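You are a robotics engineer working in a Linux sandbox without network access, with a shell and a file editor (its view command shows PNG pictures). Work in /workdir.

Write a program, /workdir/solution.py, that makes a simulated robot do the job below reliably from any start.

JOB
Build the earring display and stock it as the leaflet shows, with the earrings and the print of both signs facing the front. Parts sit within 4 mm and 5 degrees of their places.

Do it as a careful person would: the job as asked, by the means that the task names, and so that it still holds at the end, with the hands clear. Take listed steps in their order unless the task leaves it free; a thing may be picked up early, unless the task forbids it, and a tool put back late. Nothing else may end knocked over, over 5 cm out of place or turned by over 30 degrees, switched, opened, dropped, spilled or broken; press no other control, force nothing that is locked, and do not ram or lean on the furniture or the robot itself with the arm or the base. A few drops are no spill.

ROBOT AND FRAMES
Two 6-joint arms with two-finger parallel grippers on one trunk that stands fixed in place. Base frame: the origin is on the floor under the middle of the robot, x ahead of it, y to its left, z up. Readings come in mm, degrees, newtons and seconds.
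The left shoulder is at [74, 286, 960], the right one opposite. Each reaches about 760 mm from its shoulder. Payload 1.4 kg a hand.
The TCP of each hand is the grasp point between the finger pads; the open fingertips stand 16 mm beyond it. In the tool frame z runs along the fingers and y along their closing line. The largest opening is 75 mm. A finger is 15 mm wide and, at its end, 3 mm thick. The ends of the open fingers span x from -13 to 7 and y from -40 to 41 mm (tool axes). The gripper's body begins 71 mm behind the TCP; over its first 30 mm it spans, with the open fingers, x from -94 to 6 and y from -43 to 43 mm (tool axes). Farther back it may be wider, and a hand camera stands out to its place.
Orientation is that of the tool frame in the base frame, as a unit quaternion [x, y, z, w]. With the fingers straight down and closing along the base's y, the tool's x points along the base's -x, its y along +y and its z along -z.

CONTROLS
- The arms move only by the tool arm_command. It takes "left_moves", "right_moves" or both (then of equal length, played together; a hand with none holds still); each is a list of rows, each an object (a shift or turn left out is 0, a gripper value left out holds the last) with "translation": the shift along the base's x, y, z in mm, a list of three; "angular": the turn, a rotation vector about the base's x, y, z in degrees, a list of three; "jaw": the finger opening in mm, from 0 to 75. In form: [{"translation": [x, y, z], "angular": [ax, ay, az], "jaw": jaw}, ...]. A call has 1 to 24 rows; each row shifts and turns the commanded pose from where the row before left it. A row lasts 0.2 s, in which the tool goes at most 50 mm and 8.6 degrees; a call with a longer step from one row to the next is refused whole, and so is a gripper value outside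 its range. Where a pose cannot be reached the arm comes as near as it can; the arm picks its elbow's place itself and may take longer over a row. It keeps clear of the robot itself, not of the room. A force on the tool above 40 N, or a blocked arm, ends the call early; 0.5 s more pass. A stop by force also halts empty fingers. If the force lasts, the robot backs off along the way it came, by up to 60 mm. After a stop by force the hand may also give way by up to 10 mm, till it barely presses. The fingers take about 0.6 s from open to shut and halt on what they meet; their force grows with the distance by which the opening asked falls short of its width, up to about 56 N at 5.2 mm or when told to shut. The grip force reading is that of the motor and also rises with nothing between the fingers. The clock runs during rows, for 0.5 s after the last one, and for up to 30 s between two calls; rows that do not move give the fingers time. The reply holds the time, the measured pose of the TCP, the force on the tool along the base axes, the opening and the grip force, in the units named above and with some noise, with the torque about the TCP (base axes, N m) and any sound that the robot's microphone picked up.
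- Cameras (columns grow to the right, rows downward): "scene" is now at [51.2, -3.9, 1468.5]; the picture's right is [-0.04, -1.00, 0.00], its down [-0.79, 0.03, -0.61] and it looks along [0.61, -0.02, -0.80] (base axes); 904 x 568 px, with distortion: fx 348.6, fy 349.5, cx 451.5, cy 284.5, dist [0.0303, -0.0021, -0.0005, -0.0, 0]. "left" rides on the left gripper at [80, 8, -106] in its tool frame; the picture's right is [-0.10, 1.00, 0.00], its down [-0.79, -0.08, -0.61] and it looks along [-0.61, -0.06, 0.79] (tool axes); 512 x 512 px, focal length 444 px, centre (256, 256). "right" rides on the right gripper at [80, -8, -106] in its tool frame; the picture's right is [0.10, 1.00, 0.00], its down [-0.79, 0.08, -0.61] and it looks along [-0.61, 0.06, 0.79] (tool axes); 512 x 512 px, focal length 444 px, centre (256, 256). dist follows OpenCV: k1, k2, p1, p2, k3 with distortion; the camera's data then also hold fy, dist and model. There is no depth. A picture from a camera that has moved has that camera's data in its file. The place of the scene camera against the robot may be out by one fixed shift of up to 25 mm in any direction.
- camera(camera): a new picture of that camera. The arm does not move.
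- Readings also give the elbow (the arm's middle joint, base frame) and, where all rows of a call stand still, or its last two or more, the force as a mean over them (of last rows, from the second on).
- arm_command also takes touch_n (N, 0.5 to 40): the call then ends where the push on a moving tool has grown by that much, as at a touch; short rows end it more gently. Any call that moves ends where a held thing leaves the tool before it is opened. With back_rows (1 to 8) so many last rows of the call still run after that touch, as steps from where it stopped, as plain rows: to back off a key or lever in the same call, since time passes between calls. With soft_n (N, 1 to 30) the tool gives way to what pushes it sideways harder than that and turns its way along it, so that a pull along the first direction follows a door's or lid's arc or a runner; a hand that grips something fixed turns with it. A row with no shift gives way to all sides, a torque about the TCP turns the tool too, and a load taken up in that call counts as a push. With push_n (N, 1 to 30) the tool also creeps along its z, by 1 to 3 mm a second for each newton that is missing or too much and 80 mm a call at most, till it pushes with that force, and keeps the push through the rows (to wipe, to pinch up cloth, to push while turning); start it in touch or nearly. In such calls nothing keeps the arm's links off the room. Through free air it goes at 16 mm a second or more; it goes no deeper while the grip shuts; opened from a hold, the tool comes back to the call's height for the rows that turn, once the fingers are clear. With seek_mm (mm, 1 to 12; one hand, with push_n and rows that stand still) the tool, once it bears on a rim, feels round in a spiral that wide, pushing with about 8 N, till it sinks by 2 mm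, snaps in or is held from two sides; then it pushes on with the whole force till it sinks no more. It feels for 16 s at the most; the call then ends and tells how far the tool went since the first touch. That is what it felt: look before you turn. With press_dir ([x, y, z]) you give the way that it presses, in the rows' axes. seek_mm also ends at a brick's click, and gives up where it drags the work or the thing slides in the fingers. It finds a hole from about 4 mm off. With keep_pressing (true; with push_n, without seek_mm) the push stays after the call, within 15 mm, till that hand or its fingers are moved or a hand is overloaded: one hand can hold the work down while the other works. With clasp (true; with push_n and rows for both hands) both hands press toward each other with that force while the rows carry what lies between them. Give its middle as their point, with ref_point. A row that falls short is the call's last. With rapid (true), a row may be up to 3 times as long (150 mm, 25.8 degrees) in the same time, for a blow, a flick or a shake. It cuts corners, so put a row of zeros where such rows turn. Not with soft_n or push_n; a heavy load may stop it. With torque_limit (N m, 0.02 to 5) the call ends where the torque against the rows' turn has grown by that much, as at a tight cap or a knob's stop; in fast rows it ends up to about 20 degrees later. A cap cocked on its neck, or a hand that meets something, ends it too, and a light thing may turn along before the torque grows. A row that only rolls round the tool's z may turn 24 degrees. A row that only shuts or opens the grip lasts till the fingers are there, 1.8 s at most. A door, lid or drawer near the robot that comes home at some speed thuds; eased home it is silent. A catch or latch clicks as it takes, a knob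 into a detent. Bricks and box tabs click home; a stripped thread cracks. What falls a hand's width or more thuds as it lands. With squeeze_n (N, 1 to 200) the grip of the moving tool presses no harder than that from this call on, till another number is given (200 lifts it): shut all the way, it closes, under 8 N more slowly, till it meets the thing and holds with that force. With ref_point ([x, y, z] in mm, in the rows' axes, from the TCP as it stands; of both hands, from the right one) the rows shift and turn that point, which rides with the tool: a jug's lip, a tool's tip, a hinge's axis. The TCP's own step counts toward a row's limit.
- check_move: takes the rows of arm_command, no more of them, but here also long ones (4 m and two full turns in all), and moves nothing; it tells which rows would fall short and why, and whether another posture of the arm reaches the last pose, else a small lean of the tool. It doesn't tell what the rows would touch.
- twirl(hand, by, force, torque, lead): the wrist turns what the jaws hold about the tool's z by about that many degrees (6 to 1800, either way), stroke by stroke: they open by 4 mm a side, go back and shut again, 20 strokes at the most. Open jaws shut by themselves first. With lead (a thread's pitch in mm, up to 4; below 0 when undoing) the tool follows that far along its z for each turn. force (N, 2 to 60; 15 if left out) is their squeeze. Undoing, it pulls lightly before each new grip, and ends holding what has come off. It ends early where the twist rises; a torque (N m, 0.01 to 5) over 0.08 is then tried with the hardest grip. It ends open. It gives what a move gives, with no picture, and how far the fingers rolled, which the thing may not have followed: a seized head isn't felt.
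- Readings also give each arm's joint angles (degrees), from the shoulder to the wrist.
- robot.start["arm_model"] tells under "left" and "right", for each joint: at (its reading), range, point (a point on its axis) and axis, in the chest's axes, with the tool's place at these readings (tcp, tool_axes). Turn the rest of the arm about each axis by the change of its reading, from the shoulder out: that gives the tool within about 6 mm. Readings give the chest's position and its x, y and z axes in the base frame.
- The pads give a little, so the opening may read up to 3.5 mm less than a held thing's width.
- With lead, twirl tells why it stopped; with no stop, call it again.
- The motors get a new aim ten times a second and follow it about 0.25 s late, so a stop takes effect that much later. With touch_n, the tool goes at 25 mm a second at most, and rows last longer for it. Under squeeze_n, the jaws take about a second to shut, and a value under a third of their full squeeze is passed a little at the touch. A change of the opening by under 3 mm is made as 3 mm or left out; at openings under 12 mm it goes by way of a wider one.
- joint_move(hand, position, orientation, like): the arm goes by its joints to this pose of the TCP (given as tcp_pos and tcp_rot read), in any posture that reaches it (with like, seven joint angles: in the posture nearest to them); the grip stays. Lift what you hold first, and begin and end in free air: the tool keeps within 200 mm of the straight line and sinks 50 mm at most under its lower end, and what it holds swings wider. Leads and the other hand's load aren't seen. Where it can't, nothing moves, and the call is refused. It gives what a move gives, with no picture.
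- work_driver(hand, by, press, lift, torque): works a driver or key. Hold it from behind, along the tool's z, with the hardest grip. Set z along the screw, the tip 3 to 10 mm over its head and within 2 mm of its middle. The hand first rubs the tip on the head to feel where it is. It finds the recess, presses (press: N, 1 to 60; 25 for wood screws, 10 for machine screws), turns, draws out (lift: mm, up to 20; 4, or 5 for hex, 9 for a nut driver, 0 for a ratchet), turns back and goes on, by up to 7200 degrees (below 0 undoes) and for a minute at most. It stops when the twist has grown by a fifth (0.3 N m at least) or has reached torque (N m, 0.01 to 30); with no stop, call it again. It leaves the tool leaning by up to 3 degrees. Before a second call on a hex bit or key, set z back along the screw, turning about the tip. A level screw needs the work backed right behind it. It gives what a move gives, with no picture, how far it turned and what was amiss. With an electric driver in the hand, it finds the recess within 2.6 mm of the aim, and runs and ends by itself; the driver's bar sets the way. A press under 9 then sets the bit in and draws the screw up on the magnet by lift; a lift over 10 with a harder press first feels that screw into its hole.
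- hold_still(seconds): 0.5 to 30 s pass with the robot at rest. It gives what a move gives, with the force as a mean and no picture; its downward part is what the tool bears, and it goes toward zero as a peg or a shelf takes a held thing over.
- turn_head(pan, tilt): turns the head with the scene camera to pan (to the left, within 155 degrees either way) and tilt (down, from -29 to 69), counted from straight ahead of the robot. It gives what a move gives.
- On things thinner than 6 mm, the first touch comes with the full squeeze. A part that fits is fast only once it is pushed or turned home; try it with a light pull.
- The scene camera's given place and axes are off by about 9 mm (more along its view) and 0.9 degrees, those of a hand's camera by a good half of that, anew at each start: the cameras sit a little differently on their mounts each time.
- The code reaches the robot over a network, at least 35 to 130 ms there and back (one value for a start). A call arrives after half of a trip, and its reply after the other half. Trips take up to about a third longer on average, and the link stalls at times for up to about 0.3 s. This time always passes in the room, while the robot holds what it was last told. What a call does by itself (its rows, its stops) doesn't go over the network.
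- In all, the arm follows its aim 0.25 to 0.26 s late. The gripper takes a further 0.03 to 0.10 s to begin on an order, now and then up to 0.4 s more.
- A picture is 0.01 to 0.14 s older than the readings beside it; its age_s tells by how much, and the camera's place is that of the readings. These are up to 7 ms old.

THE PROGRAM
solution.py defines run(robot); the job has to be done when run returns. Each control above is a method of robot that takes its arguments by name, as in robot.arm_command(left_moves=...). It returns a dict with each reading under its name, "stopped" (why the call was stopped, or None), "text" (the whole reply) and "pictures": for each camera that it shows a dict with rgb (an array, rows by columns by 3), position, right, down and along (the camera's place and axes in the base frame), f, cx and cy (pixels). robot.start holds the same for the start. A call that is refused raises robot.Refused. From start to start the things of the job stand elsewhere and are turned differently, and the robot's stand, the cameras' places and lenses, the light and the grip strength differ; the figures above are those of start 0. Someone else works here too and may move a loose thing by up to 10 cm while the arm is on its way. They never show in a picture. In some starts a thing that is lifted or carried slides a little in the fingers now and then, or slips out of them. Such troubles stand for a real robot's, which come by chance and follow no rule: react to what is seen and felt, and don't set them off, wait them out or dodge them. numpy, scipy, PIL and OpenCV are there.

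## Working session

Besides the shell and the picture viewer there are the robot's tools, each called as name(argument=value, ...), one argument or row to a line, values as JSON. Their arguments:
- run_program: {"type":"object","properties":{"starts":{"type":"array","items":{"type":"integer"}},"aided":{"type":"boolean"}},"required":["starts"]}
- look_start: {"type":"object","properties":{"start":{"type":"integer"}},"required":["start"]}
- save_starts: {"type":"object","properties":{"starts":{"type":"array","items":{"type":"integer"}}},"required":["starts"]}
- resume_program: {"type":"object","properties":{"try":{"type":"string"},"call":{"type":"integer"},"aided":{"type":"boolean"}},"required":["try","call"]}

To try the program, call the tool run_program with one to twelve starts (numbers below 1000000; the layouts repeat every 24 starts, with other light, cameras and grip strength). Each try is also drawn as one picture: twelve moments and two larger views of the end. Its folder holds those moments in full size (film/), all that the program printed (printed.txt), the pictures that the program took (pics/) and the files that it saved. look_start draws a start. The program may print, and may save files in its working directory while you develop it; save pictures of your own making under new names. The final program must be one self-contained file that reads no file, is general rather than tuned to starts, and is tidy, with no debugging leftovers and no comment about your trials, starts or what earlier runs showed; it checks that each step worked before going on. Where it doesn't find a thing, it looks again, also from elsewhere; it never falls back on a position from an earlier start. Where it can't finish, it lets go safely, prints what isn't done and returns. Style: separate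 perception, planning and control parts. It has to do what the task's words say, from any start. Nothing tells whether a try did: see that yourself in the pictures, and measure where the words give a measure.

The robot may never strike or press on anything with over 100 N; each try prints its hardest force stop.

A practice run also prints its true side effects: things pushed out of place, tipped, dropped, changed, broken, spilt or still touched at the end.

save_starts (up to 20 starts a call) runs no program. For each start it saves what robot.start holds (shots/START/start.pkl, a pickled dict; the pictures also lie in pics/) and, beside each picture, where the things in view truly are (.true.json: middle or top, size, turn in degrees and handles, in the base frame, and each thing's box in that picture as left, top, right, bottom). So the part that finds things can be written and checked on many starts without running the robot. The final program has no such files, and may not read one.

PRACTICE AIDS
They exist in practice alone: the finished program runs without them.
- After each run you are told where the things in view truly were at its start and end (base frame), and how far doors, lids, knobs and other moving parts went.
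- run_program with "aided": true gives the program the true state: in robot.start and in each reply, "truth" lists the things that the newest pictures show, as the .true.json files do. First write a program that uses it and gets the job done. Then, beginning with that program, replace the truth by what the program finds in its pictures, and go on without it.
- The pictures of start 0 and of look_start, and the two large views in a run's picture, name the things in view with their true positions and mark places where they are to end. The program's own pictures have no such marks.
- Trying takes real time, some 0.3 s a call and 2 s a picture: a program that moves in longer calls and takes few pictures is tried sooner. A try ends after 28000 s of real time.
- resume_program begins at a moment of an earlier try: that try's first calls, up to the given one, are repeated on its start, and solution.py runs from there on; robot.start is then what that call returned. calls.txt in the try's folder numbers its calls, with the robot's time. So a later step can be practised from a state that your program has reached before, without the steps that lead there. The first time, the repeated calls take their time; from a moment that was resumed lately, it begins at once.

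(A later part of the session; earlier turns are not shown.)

```bash
cd /workdir/dev; cat src/a_geometry.py src/b_models.py src/c_belief.py
```

```text
"""Builds the earring display and stocks it as the leaflet shows.

Lengths are in mm and angles in degrees.  A pose is a 4 x 4 matrix; a small change of a pose
is six numbers (shift, rotation vector) in the pose's own axes.
"""
import contextlib
import functools
import itertools

import cv2
import numpy as np
from scipy.spatial.distance import cdist
from scipy.spatial.transform import Rotation

X, Y, Z = np.eye(3)
RAD = np.pi / 180
RANDOM = np.random.default_rng(0)


class Setback(Exception):
    """A step did not work out; it may be tried again."""


class Blocked(Setback):
    """An arm has stopped because it lagged too far behind its aim."""


# ======================================================================================
# Geometry
# ======================================================================================

def pose(place=(0, 0, 0), axes=None):
    T = np.eye(4)
    T[:3, 3] = place
    if axes is not None:
        T[:3, :3] = axes
    return T


def shift(x=0, y=0, z=0):
    return pose((x, y, z))


def turn(axis, angle):
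    return nudge(np.r_[0, 0, 0, np.multiply(axis, angle)])


def nudge(change):
    return pose(change[:3], Rotation.from_rotvec(change[3:], degrees=True).as_matrix())


def turn_about(point, axis, angle):
    return pose(point) @ turn(axis, angle) @ pose(-np.asarray(point))


def inverse(T):
    return np.linalg.inv(T)


def gap(A, B):
    """The change that takes pose A to pose B."""
    D = inverse(A) @ B
    return np.r_[D[:3, 3], Rotation.from_matrix(D[:3, :3]).as_rotvec(degrees=True)]


def between(A, B, steps):
    """Poses on the straight way from A to B, without A itself."""
    return np.array([A @ nudge(gap(A, B) * k / steps) for k in range(1, steps + 1)])


def carry(T, points):
    """Points taken through a pose, or through each of many poses."""
    if T.ndim == 2:
        return points @ T[:3, :3].T + T[:3, 3]
    return points @ np.swapaxes(T[..., :3, :3], -1, -2) + T[..., None, :3, 3]


def transfer(T):
    """Turns a small change of some pose P into the same change, told in the pose P @ T."""
    M = np.zeros((6, 6))
    M[:3, :3] = M[3:, 3:] = T[:3, :3].T
    M[:3, 3:] = T[:3, :3].T @ np.cross(np.eye(3), T[:3, 3]).T * RAD
    return M


def flat(spots, z=0):
    """The pose of a thing that lies flat, for one or many spots (x, y, yaw)."""
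    x, y, yaw = np.moveaxis(np.asarray(spots, float), -1, 0)
    T = np.tile(shift(z=z), x.shape + (1, 1))
    cos, sin = np.cos(yaw * RAD), np.sin(yaw * RAD)
    T[..., 0, 0], T[..., 0, 1], T[..., 0, 3], T[..., 1, 0], T[..., 1, 1], T[..., 1, 3] = cos, -sin, x, sin, cos, y
    return T


def spot_of(T):
    return np.array([T[0, 3], T[1, 3], np.degrees(np.arctan2(T[1, 0], T[0, 0]))])


def wrap(angle, period=360):
    return (angle + period / 2) % period - period / 2


def length(vectors):
    return np.linalg.norm(vectors, axis=-1)


def grid(*spans):
    return np.array(list(itertools.product(*spans)), float)


def dots(a, b, pitch):
    return np.linspace(a, b, int(np.ceil(length(np.subtract(b, a)) / pitch)) + 1)
# ======================================================================================
# Model of the robot
# ======================================================================================
# Joints: heading, shoulder, elbow, wrist pitch, wrist yaw, roll.

HANDS = ('left', 'right')
SIGN = {'left': 1, 'right': -1}
OTHER = {'left': 'right', 'right': 'left'}
ROOT = {hand: np.array([60., 300 * SIGN[hand], 960]) for hand in HANDS}
SHOULDER_OUT, UPPER_ARM, FOREARM, WRIST, ELBOW_SET = 20., 264., 252.24, 74., 13.76
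HUB = np.array([-44., 0, -166.3])
JOINT_LOW = np.array([-110, -80, 24, -87, -87, -117.])
JOINT_HIGH = np.array([110, 115, 168, 87, 87, 117.])
MOUNT = {'left': nudge([79.6, 7.7, -106.2, -28.43, -31.34, 91.76]),
         'right': nudge([79.6, -7.7, -106.2, -30.57, -27.72, 81.08])}
FOCAL, PIXELS = 444.4, 512
TIP = 15.
WIDE_OPEN = 75.


def arm_links(hand, q):
    """Tool pose, and the shoulder, elbow, wrist and wrist motor, for one or many postures."""
    heading, shoulder, elbow, pitch, yaw, roll = np.moveaxis(np.radians(q), -1, 0)[..., None]
    out = np.cos(heading) * X + np.sin(heading) * Y
    side = np.cos(heading) * Y - np.sin(heading) * X

    def lean(angle):
        return np.sin(angle) * out + np.cos(angle) * Z

    at_shoulder = ROOT[hand] + SHOULDER_OUT * out
    at_elbow = at_shoulder + UPPER_ARM * lean(shoulder)
    at_wrist = at_elbow + FOREARM * lean(shoulder + elbow - ELBOW_SET * RAD)
    link, inward = lean(shoulder + elbow + pitch), lean(shoulder + elbow + pitch + np.pi / 2)
    hub = at_wrist + WRIST * link
    z = np.cos(yaw) * link + np.sin(yaw) * side
    across = np.cos(yaw) * side - np.sin(yaw) * link
    x = np.cos(roll) * inward + np.sin(roll) * across
    y = np.cos(roll) * across - np.sin(roll) * inward
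    T = np.zeros(x.shape[:-1] + (4, 4))
    T[..., :3, :] = np.stack([x, y, z, hub - HUB[0] * x - HUB[2] * z], -1)
    T[..., 3, 3] = 1
    return T, at_shoulder, at_elbow, at_wrist, hub - 68 * inward


def tool_pose(hand, q):
    return arm_links(hand, q)[0]


def joints_for(hand, T):
    """The posture for one or many tool poses; the elbow goes below its range if out of reach."""
    x, z = T[..., :3, 0], T[..., :3, 2]
    hub = T[..., :3, 3] + T[..., :3, :3] @ HUB - ROOT[hand]
    heading = np.arctan2(hub[..., 1], hub[..., 0])[..., None]
    out = np.cos(heading) * X + np.sin(heading) * Y
    side = np.cos(heading) * Y - np.sin(heading) * X
    pitch = np.arctan2((z * out).sum(-1), z[..., 2]) % (2 * np.pi)
    yaw = np.arcsin(np.clip((z * side).sum(-1), -1, 1))
    r = (hub * out).sum(-1) - WRIST * np.sin(pitch) - SHOULDER_OUT
    h = hub[..., 2] - WRIST * np.cos(pitch)
    cosine = (r * r + h * h - UPPER_ARM ** 2 - FOREARM ** 2) / (2 * UPPER_ARM * FOREARM)
    bend = np.arccos(np.clip(cosine, -1, 1)) - np.maximum(cosine - 1, 0)
    shoulder = np.arctan2(r, h) - np.arctan2(FOREARM * np.sin(bend), UPPER_ARM + FOREARM * np.cos(bend))
    elbow = bend + ELBOW_SET * RAD
    inward = np.cos(pitch)[..., None] * out - np.sin(pitch)[..., None] * Z
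    roll = np.arctan2((x * np.cross(z, inward)).sum(-1), (x * inward).sum(-1))
    return np.degrees(np.stack([heading[..., 0], shoulder, elbow, pitch - shoulder - elbow, yaw, roll], -1))


def joint_slack(q):
    return np.minimum(q - JOINT_LOW, JOINT_HIGH - q).min(-1)


def jacobian(hand, q):
    """Change of the tool pose for one degree of each joint."""
    T = tool_pose(hand, np.vstack([q, q + 1e-3 * np.eye(6)]))
    D = inverse(T[0]) @ T[1:]
    return np.vstack([D[:, :3, 3].T, np.array([D[:, 2, 1], D[:, 0, 2], D[:, 1, 0]]) / RAD]) * 1e3


def leverage(hand, q, point):
    """The joint torques, in N mm, for a force at a point and a torque."""
    T, J = tool_pose(hand, q), jacobian(hand, q)
    turning = (T[:3, :3] @ J[3:]).T
    return np.c_[(T[:3, :3] @ J[:3]).T / RAD + np.cross(turning, point - T[:3, 3]), turning]


def sag(hand, q):
    """How far the links give under their own weight, which the motors do not read."""
    T, _, elbow, wrist, _ = arm_links(hand, q)
    out = np.stack([np.cos(q[..., 0] * RAD), np.sin(q[..., 0] * RAD)], -1)
    palm = T[..., :3, 3] + T[..., :3, :3] @ [-28, 0, -119]
    r = [((p - ROOT[hand])[..., :2] * out).sum(-1) for p in (elbow, wrist, palm)]
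    give = np.zeros(q.shape)
    give[..., 1] = 6e-4 * (1.2 * r[0] + .9 * r[1] + r[2])
    give[..., 3] = 4e-3 * (r[2] - r[1])
    return give


# A finger in tool axes, y counted outward from its pad: rows of (z, x from, x to, thickness).
FINGER = np.array([[15, -5.5, 6.5, 2.7], [-13, -31, 6.5, 7.5], [-52, -91, 6.5, 24], [-68, -93, 7, 28]])
PALM = grid((-84, 3), (-43, 43), (-90, -55))


def finger_points():
    points = []
    for a, b in zip(FINGER, FINGER[1:]):
        for z, x0, x1, thick in dots(a, b, 6 if a[0] > 0 else 13)[int(a[0] < 0):]:
            points += [(x0, 0, z), (x1, 0, z), *dots((x0, thick, z), (x1, thick, z), 11)]
    return np.array(points)


FINGER_POINTS = finger_points()
HAND_BALLS = np.array([*[(x, y, -78, 14) for x in (-73, -54, -35, -15) for y in (-32, -11, 11, 32)],
                       *[(-44, 0, z, 31) for z in range(-105, -200, -18)], (-83, 0, -100, 19),
                       *[(x, 0, -128, 9) for x in range(-5, 80, 12)], (88, 0, -117, 25)], float)


def finger_pair(points, opening):
    outward = points + (0, opening / 2, 0)
    return [outward, outward * (1, -1, 1)]


def arm_balls(hand, q):
    """Centres and radii of balls that cover the links behind the hand."""
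    _, shoulder, elbow, wrist, motor = arm_links(hand, q)
    centres = [motor, *np.linspace(wrist, elbow, 7), *np.linspace(elbow, shoulder, 5)[1:]]
    return np.stack(centres, -2), np.array([46, 45, 36, 36, 38, 40, 44, 52, 44, 44, 46, 55.])


def hand_cloud(tool, opening):
    """Centres and radii of balls that stand for the hand."""
    fingers = np.vstack(finger_pair(FINGER_POINTS, opening))
    return carry(tool, np.vstack([fingers, HAND_BALLS[:, :3]])), np.r_[np.zeros(len(fingers)), HAND_BALLS[:, 3]]


def arm_cloud(hand, q, opening):
    (points, radii), (links, link_radii) = hand_cloud(tool_pose(hand, q), opening), arm_balls(hand, q)
    return np.concatenate([points, links], -2), np.r_[radii, link_radii]


def hand_hulls(opening):
    """Convex pieces, in tool axes, of the fingers and the palm."""
    rings = [grid((x0, x1), (0, thick), (z,)) for z, x0, x1, thick in FINGER]
    return [PALM] + [hull for a, b in zip(rings, rings[1:]) for hull in finger_pair(np.vstack([a, b]), opening)]


# ======================================================================================
# Models of the parts
# ======================================================================================
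# A part's origin is the middle of its underside; x runs to the viewer's right, y to the back.

class Shape:
    """Boxes for clearance and occlusion, and dots along the edges that a camera can see."""

    def __init__(self, boxes, edges):
        self.low, self.high = np.array(boxes, float).transpose(1, 0, 2)
        self.bounds = np.array([self.low.min(0), self.high.max(0)])
        self.middle, self.size = self.bounds.mean(0), self.bounds[1] - self.bounds[0]
        rows = []
        for number, (a, b, face, other_face, rim) in enumerate(edges):
            if other_face[2] > face[2]:
                face, other_face = other_face, face
            count = max(1, round(length(b - a) / (3 if length(b - a) < 80 else 4.5) - .5))
            rows += [np.r_[point, (b - a) / length(b - a), face, other_face, rim, number]
                     for point in np.linspace(a, b, count + 2)[1:-1]]
        rows = np.reshape(rows, (-1, 14))
        self.points, self.tangent, self.face, self.other_face = np.split(rows[:, :12], 4, axis=1)
        self.rim, self.edge = rows[:, 12] > 0, rows[:, 13].astype(int)

    def hides(self, eye, points):
        ray = (points - eye)[:, None] + 1e-9
        a, b = (self.low - eye) / ray, (self.high - eye) / ray
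        enter, leave = np.minimum(a, b).max(2), np.maximum(a, b).min(2)
        return ((enter < leave) & (enter < 1) & (leave > 0)).any(1)

    def footprint(self, pitch=1000):
        ring = grid(*self.bounds.T[:2], (0,))[[0, 1, 3, 2, 0]]
        return np.vstack([dots(a, b, pitch)[1:] for a, b in zip(ring, ring[1:])])

    def distance(self, points):
        beyond = np.maximum(self.low - points[:, None], points[:, None] - self.high)
        return (length(np.maximum(beyond, 0)) + np.minimum(beyond.max(2), 0)).min(1)


def box_edges(low, high):
    edges, span, axes = [], np.array([low, high], float), np.eye(3)
    for k, a, b in itertools.product(range(3), (0, 1), (0, 1)):
        i, j = (k + 1) % 3, (k + 2) % 3
        ends = span.copy()
        ends[:, i], ends[:, j] = span[a, i], span[b, j]
        edges.append((*ends, axes[i] * (2 * a - 1), axes[j] * (2 * b - 1), False))
    return edges


def rim_edges(middle, width, depth, up=Z):
    edges = []
    for (normal, along, a, b), way in itertools.product(((X, Y, width, depth), (Y, X, depth, width)), (-1, 1)):
        centre = middle + way * normal * a / 2
        edges.append((centre - along * b / 2, centre + along * b / 2, up, -way * normal, True))
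    return edges


def block(width, depth, height, slots=()):
    box = (-width / 2, -depth / 2, 0), (width / 2, depth / 2, height)
    rims = [edge for x, y, w, d in slots for edge in rim_edges(np.array([x, y, height]), w, d)]
    return Shape([box], box_edges(*box) + rims)


def plate_edges(outline, half):
    """The edges of a plate whose outline runs clockwise as seen from the side that 'half', half its thickness, points to."""
    across, ways = half / length(half), np.roll(outline, -1, 0) - outline
    normals = np.cross(across, ways / length(ways)[:, None])
    edges = []
    for k, point in enumerate(outline):
        edges += [(point + way * half, point + ways[k] + way * half, normals[k], way * across, False) for way in (1, -1)]
        if np.cross(ways[k - 1], ways[k]) @ across < 0:
            edges.append((point - half, point + half, normals[k - 1], normals[k], False))
    return edges


SIDE_X, SIDE_Y, PRICE_Y, CARD_X = 85., 17., -80., 37.
STEP_FRONT = (-72, -29.4, 13.1, 53.1)
STEP_TOP = (31.8, 73.8, 115.8)
TENON_Y, TENON_LENGTH, TENON_HEIGHT = (-52, -9.6, 32.8), 14.8, 12.
NOTCH_Y, NOTCH_WIDTH, NOTCH_FLOOR, POST_TOP = 63.3, 6.5, 199.5, 215.
HALVING_WIDTH, HALVING_DEPTH = 8., 12.


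def stepped_side():
    outline, boxes = [(-72, 0)], []
    for front, back, top, middle in zip(STEP_FRONT, STEP_FRONT[1:], STEP_TOP, TENON_Y):
        a, b, tip = middle - TENON_LENGTH / 2, middle + TENON_LENGTH / 2, top + TENON_HEIGHT
        outline += [(front, top), (a, top), (a, tip), (b, tip), (b, top), (back, top)]
        boxes += [((-3, front, 0), (3, 72, top)), ((-3, a, top), (3, b, tip))]
    front, a, b = STEP_FRONT[3], NOTCH_Y - NOTCH_WIDTH / 2, NOTCH_Y + NOTCH_WIDTH / 2
    outline += [(front, POST_TOP), (a, POST_TOP), (a, NOTCH_FLOOR), (b, NOTCH_FLOOR), (b, POST_TOP),
                (72, POST_TOP), (72, 0)]
    boxes += [((-3, front, 0), (3, 72, NOTCH_FLOOR)), ((-3, front, 0), (3, a, POST_TOP)),
              ((-3, b, 0), (3, 72, POST_TOP))]
    return Shape(boxes, plate_edges(np.c_[np.zeros(len(outline)), outline], 3 * X))


def header_sign():
    a, b, outline = SIDE_X - HALVING_WIDTH / 2, SIDE_X + HALVING_WIDTH / 2, []
    for x0, x1 in ((-b, -a), (a, b)):
        outline += [(x0, 0), (x0, HALVING_DEPTH), (x1, HALVING_DEPTH), (x1, 0)]
    outline += [(110, 0), (110, 44), (-110, 44), (-110, 0)]
    boxes = [((x0, -2.5, z), (x1, 2.5, 44)) for x0, x1, z in ((-110, 110, HALVING_DEPTH), (-110, -b, 0), (-a, a, 0), (b, 110, 0))]
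    return Shape(boxes, plate_edges(np.insert(outline, 1, 0, axis=1), 2.5 * Y))


# Slots as (x, y, width, depth).
SLOTS = {'base': [(-SIDE_X, SIDE_Y, 7, 146), (SIDE_X, SIDE_Y, 7, 146), (0, PRICE_Y, 52, 3)],
         'shelf': [(-SIDE_X, 0, 7, 17), (SIDE_X, 0, 7, 17), (-CARD_X, 0, 57, 3), (CARD_X, 0, 57, 3)]}
SHAPES = {
    'base': block(230, 200, 20, SLOTS['base']),
    'side': stepped_side(),
    'shelf': block(200, 36, 12, SLOTS['shelf']),
    'card': block(55, 2, 60),
    'price': block(50, 2, 42),
    'header': header_sign(),
    'side rest': block(130, 165, 14),
    'card rest': block(260, 250, 18),
}

# How the parts come: name, rest, and place in that rest.
SUPPLY = [('side 1', 'side rest', shift(-40, 0, 4)), ('side 2', 'side rest', shift(40, 0, 4)),
          *[(f'card {3 * row + column + 1}', 'card rest', shift(87 * (column - 1), 70 * row - 105.5, 4))
            for row in range(2) for column in range(3)],
          ('price', 'card rest', shift(0, 35, 4)), ('header', 'card rest', shift(0, 105.5, 4))]
SIDES, SHELVES, CARDS = ([f'{kind} {k + 1}' for k in range(count)] for kind, count in (('side', 2), ('shelf', 3), ('card', 6)))
# The leaflet's cards, left and right, from the bottom shelf up.
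STOCK = (('pink', 'teal'), ('white', 'pink'), ('teal', 'white'))
SLOT_DEPTH = {'side': 12., 'price': 12., 'card': 9.}
CARD_LEAN = 6.


def kind_of(name):
    return name.rstrip(' 0123456789')


def shape_of(name):
    return SHAPES[kind_of(name)]


def thickness_of(name):
    return shape_of(name).size[:2].min()


def apart(name, spots, other, other_spot):
    """The widest gap, seen from above, between a thing at many spots and another thing; below zero if they overlap."""
    def one_way(box, visitor, T):
        points = carry(T, shape_of(visitor).footprint())[..., :2]
        return (np.maximum(points.min(-2), -points.max(-2)) - shape_of(box).size[:2] / 2).max(-1)

    return np.maximum(one_way(other, name, inverse(flat(other_spot)) @ flat(spots)),
                      one_way(name, other, flat(spots * (0, 0, -1)) @ flat((other_spot - spots * (1, 1, 0)))))
# ======================================================================================
# Perception: what is believed about the robot and the things
# ======================================================================================

JOINT_OFFSET_SPREAD = np.array([.9, .9, 1.4, 2.2, 1.8, 2.3])
TOOL_SPREAD = np.array([1.3, 1.3, 1.3, .25, .25, .25])
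MOUNT_SPREAD = np.array([4, 4, 4, .3, .3, .3])
BACKLASH = np.array([.1, 0, 0, 0, .05, .05])
PLAY = np.array([.13, .07, .07, .15, .15, .2])
FLEX = np.array([.06, .06, .08, .5, .5, .5]) / 1000
FORCE_SPREAD = np.array([1.2, 1.2, 2.5])
SCENE_SPREAD = np.array([12, 12, 14, .7, .7, .7])
BENCH_HEIGHT, BENCH_SPREAD = 740., 6.


def lying(place, yaw):
    """Spread of a thing that lies flat on the table."""
    return np.array([place, place, .03, .01, .01, yaw])


class Belief:
    """A tree of poses with one joint Gaussian error (an extended Kalman filter).

    The six numbers of '<hand> arm' are the offsets of its joint readings.  '<hand>' is the
    tool, whose own small error fades as the arm moves, and '<hand> camera' rides on it.
    """

    def __init__(self):
        self.parent, self.local, self.rows = {}, {}, {}
        self.cov = np.zeros((0, 0))
        self.read, self.offset, self.lost_motion, self.opening = {}, {}, {}, {}
        self.put('table', None, shift(z=BENCH_HEIGHT), [0, 0, BENCH_SPREAD, 0, 0, 0])
        self.put('head', None, np.eye(4), np.zeros(6))
        self.put('scene camera', 'head', np.eye(4), SCENE_SPREAD)
        for hand in HANDS:
            self.offset[hand], self.lost_motion[hand] = np.zeros(6), np.zeros(6)
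            self.put(f'{hand} arm', None, np.eye(4), JOINT_OFFSET_SPREAD)
            self.put(hand, f'{hand} arm', np.eye(4), TOOL_SPREAD)
            self.put(f'{hand} camera', hand, MOUNT[hand], MOUNT_SPREAD)

    def copy(self):
        twin = object.__new__(Belief)
        twin.__dict__ = {key: value.copy() for key, value in self.__dict__.items()}
        return twin

    def adopt(self, other):
        self.__dict__ = other.__dict__

    def things(self):
        return [name for name in self.parent if kind_of(name) in SHAPES]

    def riders(self, name):
        """Everything that stands in, or is held by, the named thing or hand."""
        direct = [other for other in self.things() if self.parent[other] == name]
        return direct + [rider for other in direct for rider in self.riders(other)]

    def family(self, name):
        """The thing that stands on the table or is in a hand, with all that rides on it."""
        while self.parent[name] not in ('table', *HANDS):
            name = self.parent[name]
        return [name] + self.riders(name)

    def true_joints(self, hand):
        q = self.read[hand]
        return q + self.offset[hand] + sag(hand, q) + self.lost_motion[hand]

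    def as_read(self, hand, q):
        return q - self.offset[hand] - sag(hand, q)

    def world(self, name):
        if name.endswith(' arm'):
            return tool_pose(name[:-4], self.true_joints(name[:-4]))
        parent = self.parent[name]
        return self.world(parent) @ self.local[name] if parent else self.local[name]

    def spot(self, name):
        return spot_of(self.world(name))

    def on_table(self, spots):
        return flat(spots, self.local['table'][2, 3])

    def relative(self, name, frame):
        return inverse(self.world(frame)) @ self.world(name)

    def sensitivity(self, name, frame=None):
        """How the pose, absolute or against a frame, changes with the whole state."""
        if frame:
            return self.sensitivity(name) - transfer(self.relative(name, frame)) @ self.sensitivity(frame)
        parent = self.parent[name]
        J = transfer(self.local[name]) @ self.sensitivity(parent) if parent else np.zeros((6, len(self.cov)))
        J[:, self.rows[name]] = jacobian(name[:-4], self.true_joints(name[:-4])) if name.endswith(' arm') \
            else np.eye(6)
        return J

    def spread(self, name, frame=None):
        J = self.sensitivity(name, frame)
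        return np.sqrt(np.einsum('ij,jk,ik->i', J, self.cov, J).clip(0))

    def put(self, name, parent, local, spread):
        """Sets a pose afresh, forgetting what was known of it."""
        if name not in self.rows:
            self.rows[name] = slice(len(self.cov), len(self.cov) + 6)
            self.cov = np.pad(self.cov, (0, 6))
        self.parent[name], self.local[name] = parent, local
        self.cov[self.rows[name]] = self.cov[:, self.rows[name]] = 0
        self.loosen(name, spread)

    def loosen(self, name, spread, about=(0, 0, 0)):
        """Allows for a thing having shifted, and turned about a point of its own."""
        root = transfer(inverse(pose(about))) * spread
        self.cov[self.rows[name], self.rows[name]] += root @ root.T

    def allow_slip(self, name, amount):
        """Allows for a held thing having slid and turned between the pads."""
        across = X if kind_of(name) == 'side' else Y
        self.loosen(name, amount * np.r_[.6 - .55 * across, .1 + 1.2 * across], inverse(self.local[name])[:3, 3])

    def loosen_together(self, changes):
        """Allows for several things having made these changes in step."""
        change = np.zeros(len(self.cov))
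        for name, own in changes.items():
            change[self.rows[name]] = own
        self.cov += np.outer(change, change)

    def strain(self, hand, point):
        """Allows for the arm having bent under a change of the force at a point."""
        bending = FLEX[:, None] * leverage(hand, self.true_joints(hand), point)[:, :3] * FORCE_SPREAD
        self.loosen_joints(hand, np.c_[bending, np.diag(PLAY)])
        self.loosen(hand, .3 * TOOL_SPREAD)

    def loosen_joints(self, hand, changes):
        root = jacobian(hand, self.true_joints(hand)) @ changes
        self.cov[self.rows[hand], self.rows[hand]] += root @ root.T

    def hand_over(self, name, parent):
        """Hangs a thing on another parent without moving it."""
        F = np.eye(len(self.cov))
        F[self.rows[name]] = self.sensitivity(name, parent)
        self.local[name], self.parent[name] = self.relative(name, parent), parent
        self.cov = F @ self.cov @ F.T

    def moved(self, name, spot):
        """The belief as it would be with a thing lying elsewhere."""
        twin = self.copy()
        twin.parent[name], twin.local[name] = 'table', flat(spot)
        return twin

    def swap_ends(self, name):
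        """Calls the other end of a symmetrical thing its right one."""
        signs = np.ones(len(self.cov))
        signs[self.rows[name]] = -1, -1, 1, -1, -1, 1
        self.local[name], self.cov = self.local[name] @ turn(Z, 180), self.cov * np.outer(signs, signs)

    def set_joints(self, hand, q):
        step = q - self.read.get(hand, q)
        self.read[hand] = q
        self.lost_motion[hand] = np.clip(self.lost_motion[hand] - step, -BACKLASH, BACKLASH)
        moved = max(0, length(step) - .1)
        keep = np.exp(-moved / 40 - .03 * min(moved, 1))
        self.local[hand] = nudge(keep * gap(np.eye(4), self.local[hand]))
        self.cov[self.rows[hand]] *= keep
        self.cov[:, self.rows[hand]] *= keep
        self.loosen(hand, TOOL_SPREAD * np.sqrt(1 - keep ** 2))
        self.loosen_joints(hand, np.diag(keep * np.minimum(np.abs(step), PLAY)))

    def changed(self, change):
        twin = self.copy()
        for name, rows in self.rows.items():
            if name.endswith(' arm'):
                twin.offset[name[:-4]] = self.offset[name[:-4]] + change[rows]
            elif np.abs(change[rows]).max() > 1e-6:
                twin.local[name] = self.local[name] @ nudge(change[rows])
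        return twin

    def cov_root(self):
        values, vectors = np.linalg.eigh(self.cov)
        return (vectors * np.sqrt(values.clip(0)))[:, values > 1e-7]

    def sighted(self, name, spot, camera):
        """Takes in that a camera sees a thing lie at a spot; that spot shares in the camera's error."""
        self.put(name, 'table', flat(spot), lying(100, 20))
        eye = self.relative(camera, name)[:3, 3]
        J = self.sensitivity(name, camera)
        J = np.vstack([J[:2] - np.outer(eye[:2] / eye[2], J[2]), J[5]])
        self.cov = self.cov - self.cov @ J.T @ np.linalg.solve(J @ self.cov @ J.T + np.diag([9, 9, 2.]), J @ self.cov)
```

```bash
cd /workdir/dev; cat src/f_planning.py src/f_seats.py
```

```text
# ======================================================================================
# Planning: clearance, routes, viewpoints and grips
# ======================================================================================

FAR = 45.
JAW_PLAY = 16.
STAND_OFF, LIFT = 32., 30.
ROBOT_BODY = Shape([((-300, -470, 0), (163, 470, 852)), ((-100, -60, 0), (90, 60, 1600))], [])


class Space:
    """Everything that one arm, and what it holds, could run into."""

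    def __init__(self, belief, hand, fence, ignore=(), alone=False):
        self.belief, self.hand = belief, hand
        held = belief.riders(hand)
        self.load = np.vstack([np.zeros((0, 3))] + [carry(belief.relative(name, hand), shape_of(name).points[::3])
                                                    for name in held if name not in ignore])
        self.solids = [(shape_of(name), inverse(belief.world(name)))
                       for name in belief.things() if name not in held and name not in ignore]
        self.solids += [(fence, np.eye(4)), (ROBOT_BODY, np.eye(4))]
        self.top = belief.world('table')[2, 3]
        self.balls, self.radii = np.zeros((0, 3)), np.zeros(0)
        if not alone:
            self.avoid_other_arm(belief.true_joints(OTHER[hand]))

    def avoid_other_arm(self, q):
        other = OTHER[self.hand]
        balls, radii = arm_cloud(other, q, self.belief.opening[other])
        keep = (radii > 0) | (np.arange(len(radii)) % 7 == 0)
        self.balls, self.radii = np.vstack([self.balls, balls[keep]]), np.r_[self.radii, radii[keep] + 14]

    def cloud(self, postures, opening):
        points, radii = arm_cloud(self.hand, postures, opening)
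        return (np.concatenate([carry(tool_pose(self.hand, postures), self.load), points], 1),
                np.r_[np.zeros(len(self.load)), radii])

    def room_to_other_arm(self, postures, opening):
        points, radii = self.cloud(postures, opening)
        keep = (radii > 0) | (np.arange(len(radii)) % 5 == 0)
        apart = cdist(points[:, keep].reshape(-1, 3), self.balls) - self.radii
        return (apart.min(1, initial=FAR + 60).reshape(len(postures), -1) - radii[keep]).min(1)

    def room(self, points, radii):
        """The least distance to the table and the solids, up to FAR, for each of many clouds of balls."""
        every, every_radius = points.reshape(-1, 3), np.tile(radii, len(points))
        room = np.minimum(every[:, 2] - self.top - every_radius + 4 * (every_radius == 0), FAR)
        for shape, to_shape in self.solids:
            local = carry(to_shape, every)
            near = (np.abs(local - shape.middle) - shape.size / 2).max(1) - every_radius < room
            if shape is ROBOT_BODY:
                near &= np.tile(np.arange(len(radii)) < len(radii) - 4, len(points))
            room[near] = np.minimum(room[near], shape.distance(local[near]) - every_radius[near])
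        return room.reshape(len(points), -1).min(1)

    def clearance(self, postures, opening):
        room = self.room(*self.cloud(postures, opening))
        return np.minimum(room, self.room_to_other_arm(postures, opening)) if len(self.balls) else room

    def slack(self, postures):
        return joint_slack(self.belief.as_read(self.hand, postures))

    def reach(self, tools):
        return self.slack(joints_for(self.hand, tools))


JOINT_COST = np.array([8, 8, 7, 4, 3, 2.])


def travel(q0, q1):
    """Roughly how far the hand goes between two postures."""
    return length((q1 - q0) * JOINT_COST)


def route(space, start, goal, opening):
    """Postures to go through, by straight moves of the joints, from start to goal."""
    ends = np.array([start, goal])
    end_room, end_places = space.clearance(ends, opening), tool_pose(space.hand, ends)[:, :3, 3]
    for margin in (28, 18, 9):
        def free(a, b):
            postures = np.linspace(a, b, int(travel(a, b) / 14) + 2)
            away = cdist(tool_pose(space.hand, postures)[:, :3, 3], end_places)
            needed = np.minimum(margin, (end_room - 2 + .25 * (away - 8).clip(0)).min(1))
            return all((space.clearance(postures[k::4], opening) > needed[k::4]).all() for k in range(min(4, len(postures))))

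        path = [start, goal] if free(start, goal) else detour(space, start, goal, free)
        if path:
            k = 0
            while k < len(path) - 2:
                if free(path[k], path[k + 2]):
                    del path[k + 1]
                else:
                    k += 1
            return path[1:]
    raise Setback(f'no free way for the {space.hand} arm')


def detour(space, start, goal, free):
    """Grows a tree of free moves from each end, mostly upward and back, until the two meet."""
    trees = [[start]], [[goal]]
    for attempt in range(120):
        tree, other_tree = trees[attempt % 2], trees[1 - attempt % 2]
        branch = tree[0 if attempt < 16 else RANDOM.integers(len(tree))]
        lift = pose(RANDOM.normal((-25, 0, 55), 10 + min(attempt, 45)))
        q = joints_for(space.hand, lift @ tool_pose(space.hand, branch[-1]))
        q[3:] += RANDOM.normal(0, min(attempt / 2, 18), 3)
        q[2] = max(q[2], JOINT_LOW[2] + 6)
        if space.slack(q) < 1 or not free(branch[-1], q):
            continue
        tree.append(branch + [q])
        for other in sorted(other_tree, key=lambda path: travel(path[-1], q))[:2] + other_tree[-1:]:
            if free(q, other[-1]):
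                path = tree[-1] + other[::-1]
                return path[::-1] if attempt % 2 else path
    return None


def viewpoints(space, target, opening, near=170, far=380):
    """Free postures from which the hand's camera has the target in the open part of its picture."""
    count = 12000
    heading, down = RANDOM.uniform(-130, 130, count), RANDOM.uniform(8, 80, count)
    angles = np.c_[heading, down + 90, RANDOM.normal(90, 22, count)]
    aside = np.c_[RANDOM.normal(8, 6, count), RANDOM.normal(0, 6, count)]
    sight = Rotation.from_euler('ZYZ', angles, degrees=True)
    cameras = np.tile(np.eye(4), (count, 1, 1))
    cameras[:, :3, :3] = (sight * Rotation.from_euler('XY', -aside, degrees=True)).as_matrix()
    cameras[:, :3, 3] = target - sight.apply(Z) * RANDOM.uniform(near, far, (count, 1))
    postures = joints_for(space.hand, cameras @ inverse(space.belief.local[f'{space.hand} camera']))
    postures, free = postures[(space.slack(postures) > 5) & (np.abs(postures[:, 4]) < 70)], []
    for first in range(0, len(postures), 150):
        if len(free) < 60:
            free += list(postures[first:first + 150][space.clearance(postures[first:first + 150], opening) > 24])
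    return free[:60]


def foresee(belief, hand, q, names):
    """The belief as sure as it would be after a picture from this posture, and how many dots that would show."""
    belief = belief.copy()
    belief.set_joints(hand, belief.as_read(hand, q))
    spots = dots_of_things(belief, [View(belief, hand)], names)
    information = spots.by_state.T * (.35 * spots.weight) @ spots.by_state
    belief.cov = np.linalg.solve(np.eye(len(information)) + belief.cov @ information, belief.cov)
    return belief, len(spots.weight)


def doubt_after(belief, hand, q, names, concern):
    belief, count = foresee(belief, hand, q, names)
    rows = concern(belief)
    return np.sqrt(np.trace(rows @ belief.cov @ rows.T)) * (1 + 40 / (10 + count))


def ranked_views(space, target, names, concern, **distances):
    """Postures for a look at the named things, the most telling first."""
    belief, hand = space.belief, space.hand
    postures = viewpoints(space, target, belief.opening[hand], **distances)
    here = belief.true_joints(hand)
    return sorted(postures, key=lambda q: doubt_after(belief, hand, q, names, concern) * (1 + travel(here, q) / 5000))


def pinch(point, tilt, across, flip):
    """Tool pose that pinches a plate along 'across', leaning in its plane, with the lowest fingertip corner at point."""
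    along = np.cross(across, Z)
    z = np.sin(tilt * RAD) * along - np.cos(tilt * RAD) * Z
    y = flip * across
    return pose(point - TIP * z + 6 * abs(np.sin(tilt * RAD)) * Z, np.c_[np.cross(y, z), y, z])


@functools.cache
def grips_for(kind):
    """Tool poses in the part's own axes, and their costs."""
    shape = SHAPES[kind]
    if kind == 'side':
        grips = [(pinch(np.array([0, y, z]), -tilt, X, -1), np.hypot(y - 28, z - 55) / 25 + abs(tilt - 40) / 25)
                 for tilt in (20, 30, 40, 50, 60, 70) for y, z in ((35, 75), (25, 55), (10, 52), (-5, 48), (-12, 36))]
    else:
        bite, offsets, reach = {'card': (14, (0, -8, 8), 8), 'price': (14, (0, -8, 8), 8),
                                'header': (20, (0, -20, 20, -40, 40, -60, 60), 25),
                                'shelf': (10, (0, -15, 15, -30, 30, -45, 45), 20)}[kind]
        grips = [(pinch(np.array([x, 0, shape.size[2] - bite]), tilt, Y, flip), abs(x) / reach + abs(tilt) / 15)
                 for x in offsets for tilt in range(-56, 57, 8) for flip in (1, -1)]
    poses, costs = (np.array(column) for column in zip(*grips))
    points, radii = hand_cloud(np.array([poses, poses @ shift(z=-STAND_OFF)]), thickness_of(kind) + JAW_PLAY)
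    room = (shape.distance(points.reshape(-1, 3)).reshape(points.shape[:-1]) - radii).min((0, 2))
    return poses[room > 3.5], (costs + 3 / room.clip(3.5))[room > 3.5]


def fetching(belief, name, grips):
    """The tool poses on the way of picking a thing up, each with the play of the jaws there."""
    tools = belief.world(name) @ grips
    return [(tools, JAW_PLAY), (tools @ shift(z=-STAND_OFF), JAW_PLAY), (shift(z=LIFT) @ tools, 0)]


def delivering(goals, grips):
    tools = goals[..., None, :, :] @ grips
    return [(some, 0) for some in tools[:-1]] + [(tools[-1], JAW_PLAY), (tools[-1] @ shift(z=-STAND_OFF), JAW_PLAY)]


def awkwardness(space, thickness, stages, costs):
    """Adds to the grips' costs how near they come to the joints' limits and to things; infinite if too near."""
    costs = costs.copy()
    postures = [joints_for(space.hand, tools) for tools, _ in stages]
    for slack in map(space.slack, postures):
        costs += np.where(slack > 2, 2 / slack.clip(2), np.inf)
    for some, (_, play) in zip(postures, stages):
        able = np.isfinite(costs)
        if able.any():
            room = space.clearance(some[able], thickness + play)
            costs[able] += np.where(room > 3.5, 3 / room.clip(3.5), np.inf)
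    return costs


def easiest(belief, fence, name, thickness, poses, stages, costs):
    """The cost, hand and tool pose that do best through all stages."""
    choices = []
    for hand in HANDS:
        total = awkwardness(Space(belief, hand, fence, ignore=[name], alone=True), thickness, stages, costs)
        choices.append((total.min(), hand, poses[total.argmin()]))
    return min(choices, key=lambda choice: choice[0])


def choose_grip(belief, fence, name, goals, toe=(0, 0, 0)):
    """The cost, hand and grip that suit best both where a thing is and at the goals; near its toe if possible."""
    poses, costs = grips_for(kind_of(name))
    return easiest(belief, fence, name, thickness_of(name), poses,
                   fetching(belief, name, poses) + delivering(np.array(goals), poses),
                   costs + length(poses[:, :2, 3] - toe[:2]) / 70)


def choose_poke(belief, fence, card, way):
    """The cost, hand and pose of shut fingers, in the upright card's axes, for pushing its top back (1) or forward (-1).

    Under the header the hand has to lean to the front.
    """
    point = np.array([0, -14 * way, SHAPES['card'].size[2] - 8])
    cases = grid(range(-56, 57, 8), (1, -1), (0, 8, 16, 24))
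    poses = np.array([turn_about(point, X, lean) @ pinch(point, tilt, Y, flip) for tilt, flip, lean in cases])
    here = belief.world(belief.parent[card]) @ upright(belief, card)
    stages = [(here @ tools, 0) for tools in (poses, poses @ shift(z=-STAND_OFF), turn_about(260 * Z, X, 3.5 * way) @ poses)]
    return easiest(belief, fence, card, 0, poses, stages, np.abs(cases[:, 0]) / 20 + np.abs(cases[:, 2] - 8 * way) / 12)
# ======================================================================================
# Planning: where each part belongs and how it goes in
# ======================================================================================

class Seat:
    """A part's place, given by where its two lower ends come to rest in what holds it.

    The seat's axes: x along the part, y across it, z up.  Nothing is chamfered, so the part goes in
    aslant: the end called 'end' (-1 or 1 along x) comes first, with the other one higher by 'rise'.
    """

    def __init__(self, name, ends, depth, rise):
        self.name, self.kind, self.ends, self.depth, self.rise = name, kind_of(name), ends, depth, rise
        self.holders = list(dict.fromkeys(holder for holder, _ in ends))
        self.bridges = len(self.holders) == 2
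        self.half = SIDE_X if self.bridges else SHAPES[self.kind].size[:2].max() / 2
        self.axes = turn(Z, 90 if self.kind == 'side' else 0)
        self.parent = 'base' if self.bridges else self.holders[0]
        self.roll = {'shelf': -4, 'header': 3}.get(self.kind, 0)
        self.feels = X + Y if self.kind == 'shelf' else Y
        self.hover, self.end = 7, 1

    def stages(self):
        """The header goes into the sides' notches first; then its own notches go over the sides."""
        if self.kind != 'header':
            return [self]
        halving = Seat(self.name, [(holder, point - HALVING_DEPTH * Z) for holder, point in self.ends], HALVING_DEPTH, 5)
        halving.feels, halving.hover, halving.roll, halving.end = X, 4, 0, self.end
        return [self, halving]

    def frame(self, belief):
        a, b = (carry(belief.world(holder), np.array(point)) for holder, point in self.ends)
        x = (b - a) / length(b - a)
        y = np.cross(Z, x) / length(np.cross(Z, x))
        return pose((a + b) / 2, np.c_[x, y, np.cross(x, y)])

    def part(self, belief):
        """The part's pose in the seat's axes."""
        return inverse(self.frame(belief)) @ belief.world(self.name) @ self.axes

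    def placed(self, belief, part=np.eye(4)):
        """The part's pose in the room, from its pose in the seat's axes."""
        return self.frame(belief) @ part @ self.axes.T

    def tip(self, end):
        return X * self.half * end

    def miss(self, belief, end):
        """How far one end of the part is from its place."""
        holder, point = self.ends[end > 0]
        way = carry(belief.world(self.name) @ self.axes, self.tip(end)) - carry(belief.world(holder), np.array(point))
        return way @ self.frame(belief)[:3, :3]

    def possible(self, belief):
        """No end can lie deeper than its place, nor below the rim unless it is in line."""
        misses = [self.miss(belief, end) for end in (-1, 1)]
        return all(z > -2.5 and (z > self.depth - 4 or abs(y) < 3.5) for _, y, z in misses if self.kind != 'header')

    def home(self, belief, end):
        """Where one end of the part belongs, in the seat's axes; leaning holders shift it a little."""
        holder, point = self.ends[end > 0]
        return carry(inverse(self.frame(belief)) @ belief.world(holder), np.array(point)) - self.tip(end)

    def slanted(self, end, place, other_y, other_z, roll=0):
        """A pose in the seat's axes, given the shift of one end and the other end's y and z."""
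        yaw, pitch = np.degrees(end * (place[1:] - np.array([other_y, other_z])) / 2 / self.half)
        return pose(place + self.tip(end)) @ turn(Z, yaw) @ turn(Y, -pitch) @ turn(X, roll) @ pose(-self.tip(end))

    def landing(self, end):
        """Where an end is set down: off its place to the side from which an edge of it catches."""
        return self.feels * (end, 1, 0) * {'shelf': 2.2, 'header': 1.5}[self.kind] if self.bridges else -X * end * 7.

    def approach(self, height):
        place = self.landing(self.end) + Z * (self.depth + height)
        return self.slanted(self.end, place, place[1], place[2] + self.rise, self.roll)

    def goals(self, belief):
        return np.array([self.placed(belief, self.approach(25)), self.placed(belief, self.approach(-4)),
                         self.stages()[-1].placed(belief)])

    def best_grip(self, belief, fence):
        """The cost, hand and grip for putting the part in; also settles which end goes in first."""
        choices = []
        for self.end in (-1, 1):
            toe = carry(self.axes, self.tip(self.end))
            choices.append((*choose_grip(belief, fence, self.name, self.goals(belief), toe), self.end))
        *choice, self.end = min(choices, key=lambda choice: choice[0])
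        return choice

    def concern(self, belief):
        """How the two ends' misses change with the state."""
        return np.vstack([(transfer(self.axes @ pose(self.tip(end))) @ belief.sensitivity(self.name, holder))[:3]
                          * [[1 if self.bridges else .6], [1], [.7]] for end, (holder, _) in zip((-1, 1), self.ends)])


def slot_seat(name, holder, x, y, rise):
    kind = kind_of(name)
    along = (Y if kind == 'side' else X) * SHAPES[kind].size[:2].max() / 2
    middle = np.array([x, y, shape_of(holder).size[2] - SLOT_DEPTH[kind]])
    return Seat(name, [(holder, middle - along), (holder, middle + along)], SLOT_DEPTH[kind], rise)


def shelf_seat(name, level):
    return Seat(name, [(side, (0, TENON_Y[level], STEP_TOP[level])) for side in SIDES], TENON_HEIGHT, 20)


def seats_in_order(belief, colours):
    """The leaflet's steps.  The farthest shelf gets the easiest seat, and the cards go in from the top row down."""
    shelves = sorted(SHELVES, key=lambda name: -belief.spot(name)[0])
    seats = [slot_seat(SIDES[way > 0], 'base', way * SIDE_X, SIDE_Y, 18) for way in (1, -1)]
    seats += [shelf_seat(name, level) for level, name in enumerate(shelves)]
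    cards = list(CARDS)
    for level, way in itertools.product((2, 1, 0), (1, -1)):
        cards.remove(card := next(name for name in cards if colours[name] == STOCK[level][way > 0]))
        seats.append(slot_seat(card, shelves[level], way * CARD_X, 0, 11))
    notches = [(side, (0, NOTCH_Y, NOTCH_FLOOR)) for side in SIDES]
    return seats + [slot_seat('price', 'base', 0, PRICE_Y, 12), Seat('header', notches, POST_TOP - NOTCH_FLOOR, 14)]
```

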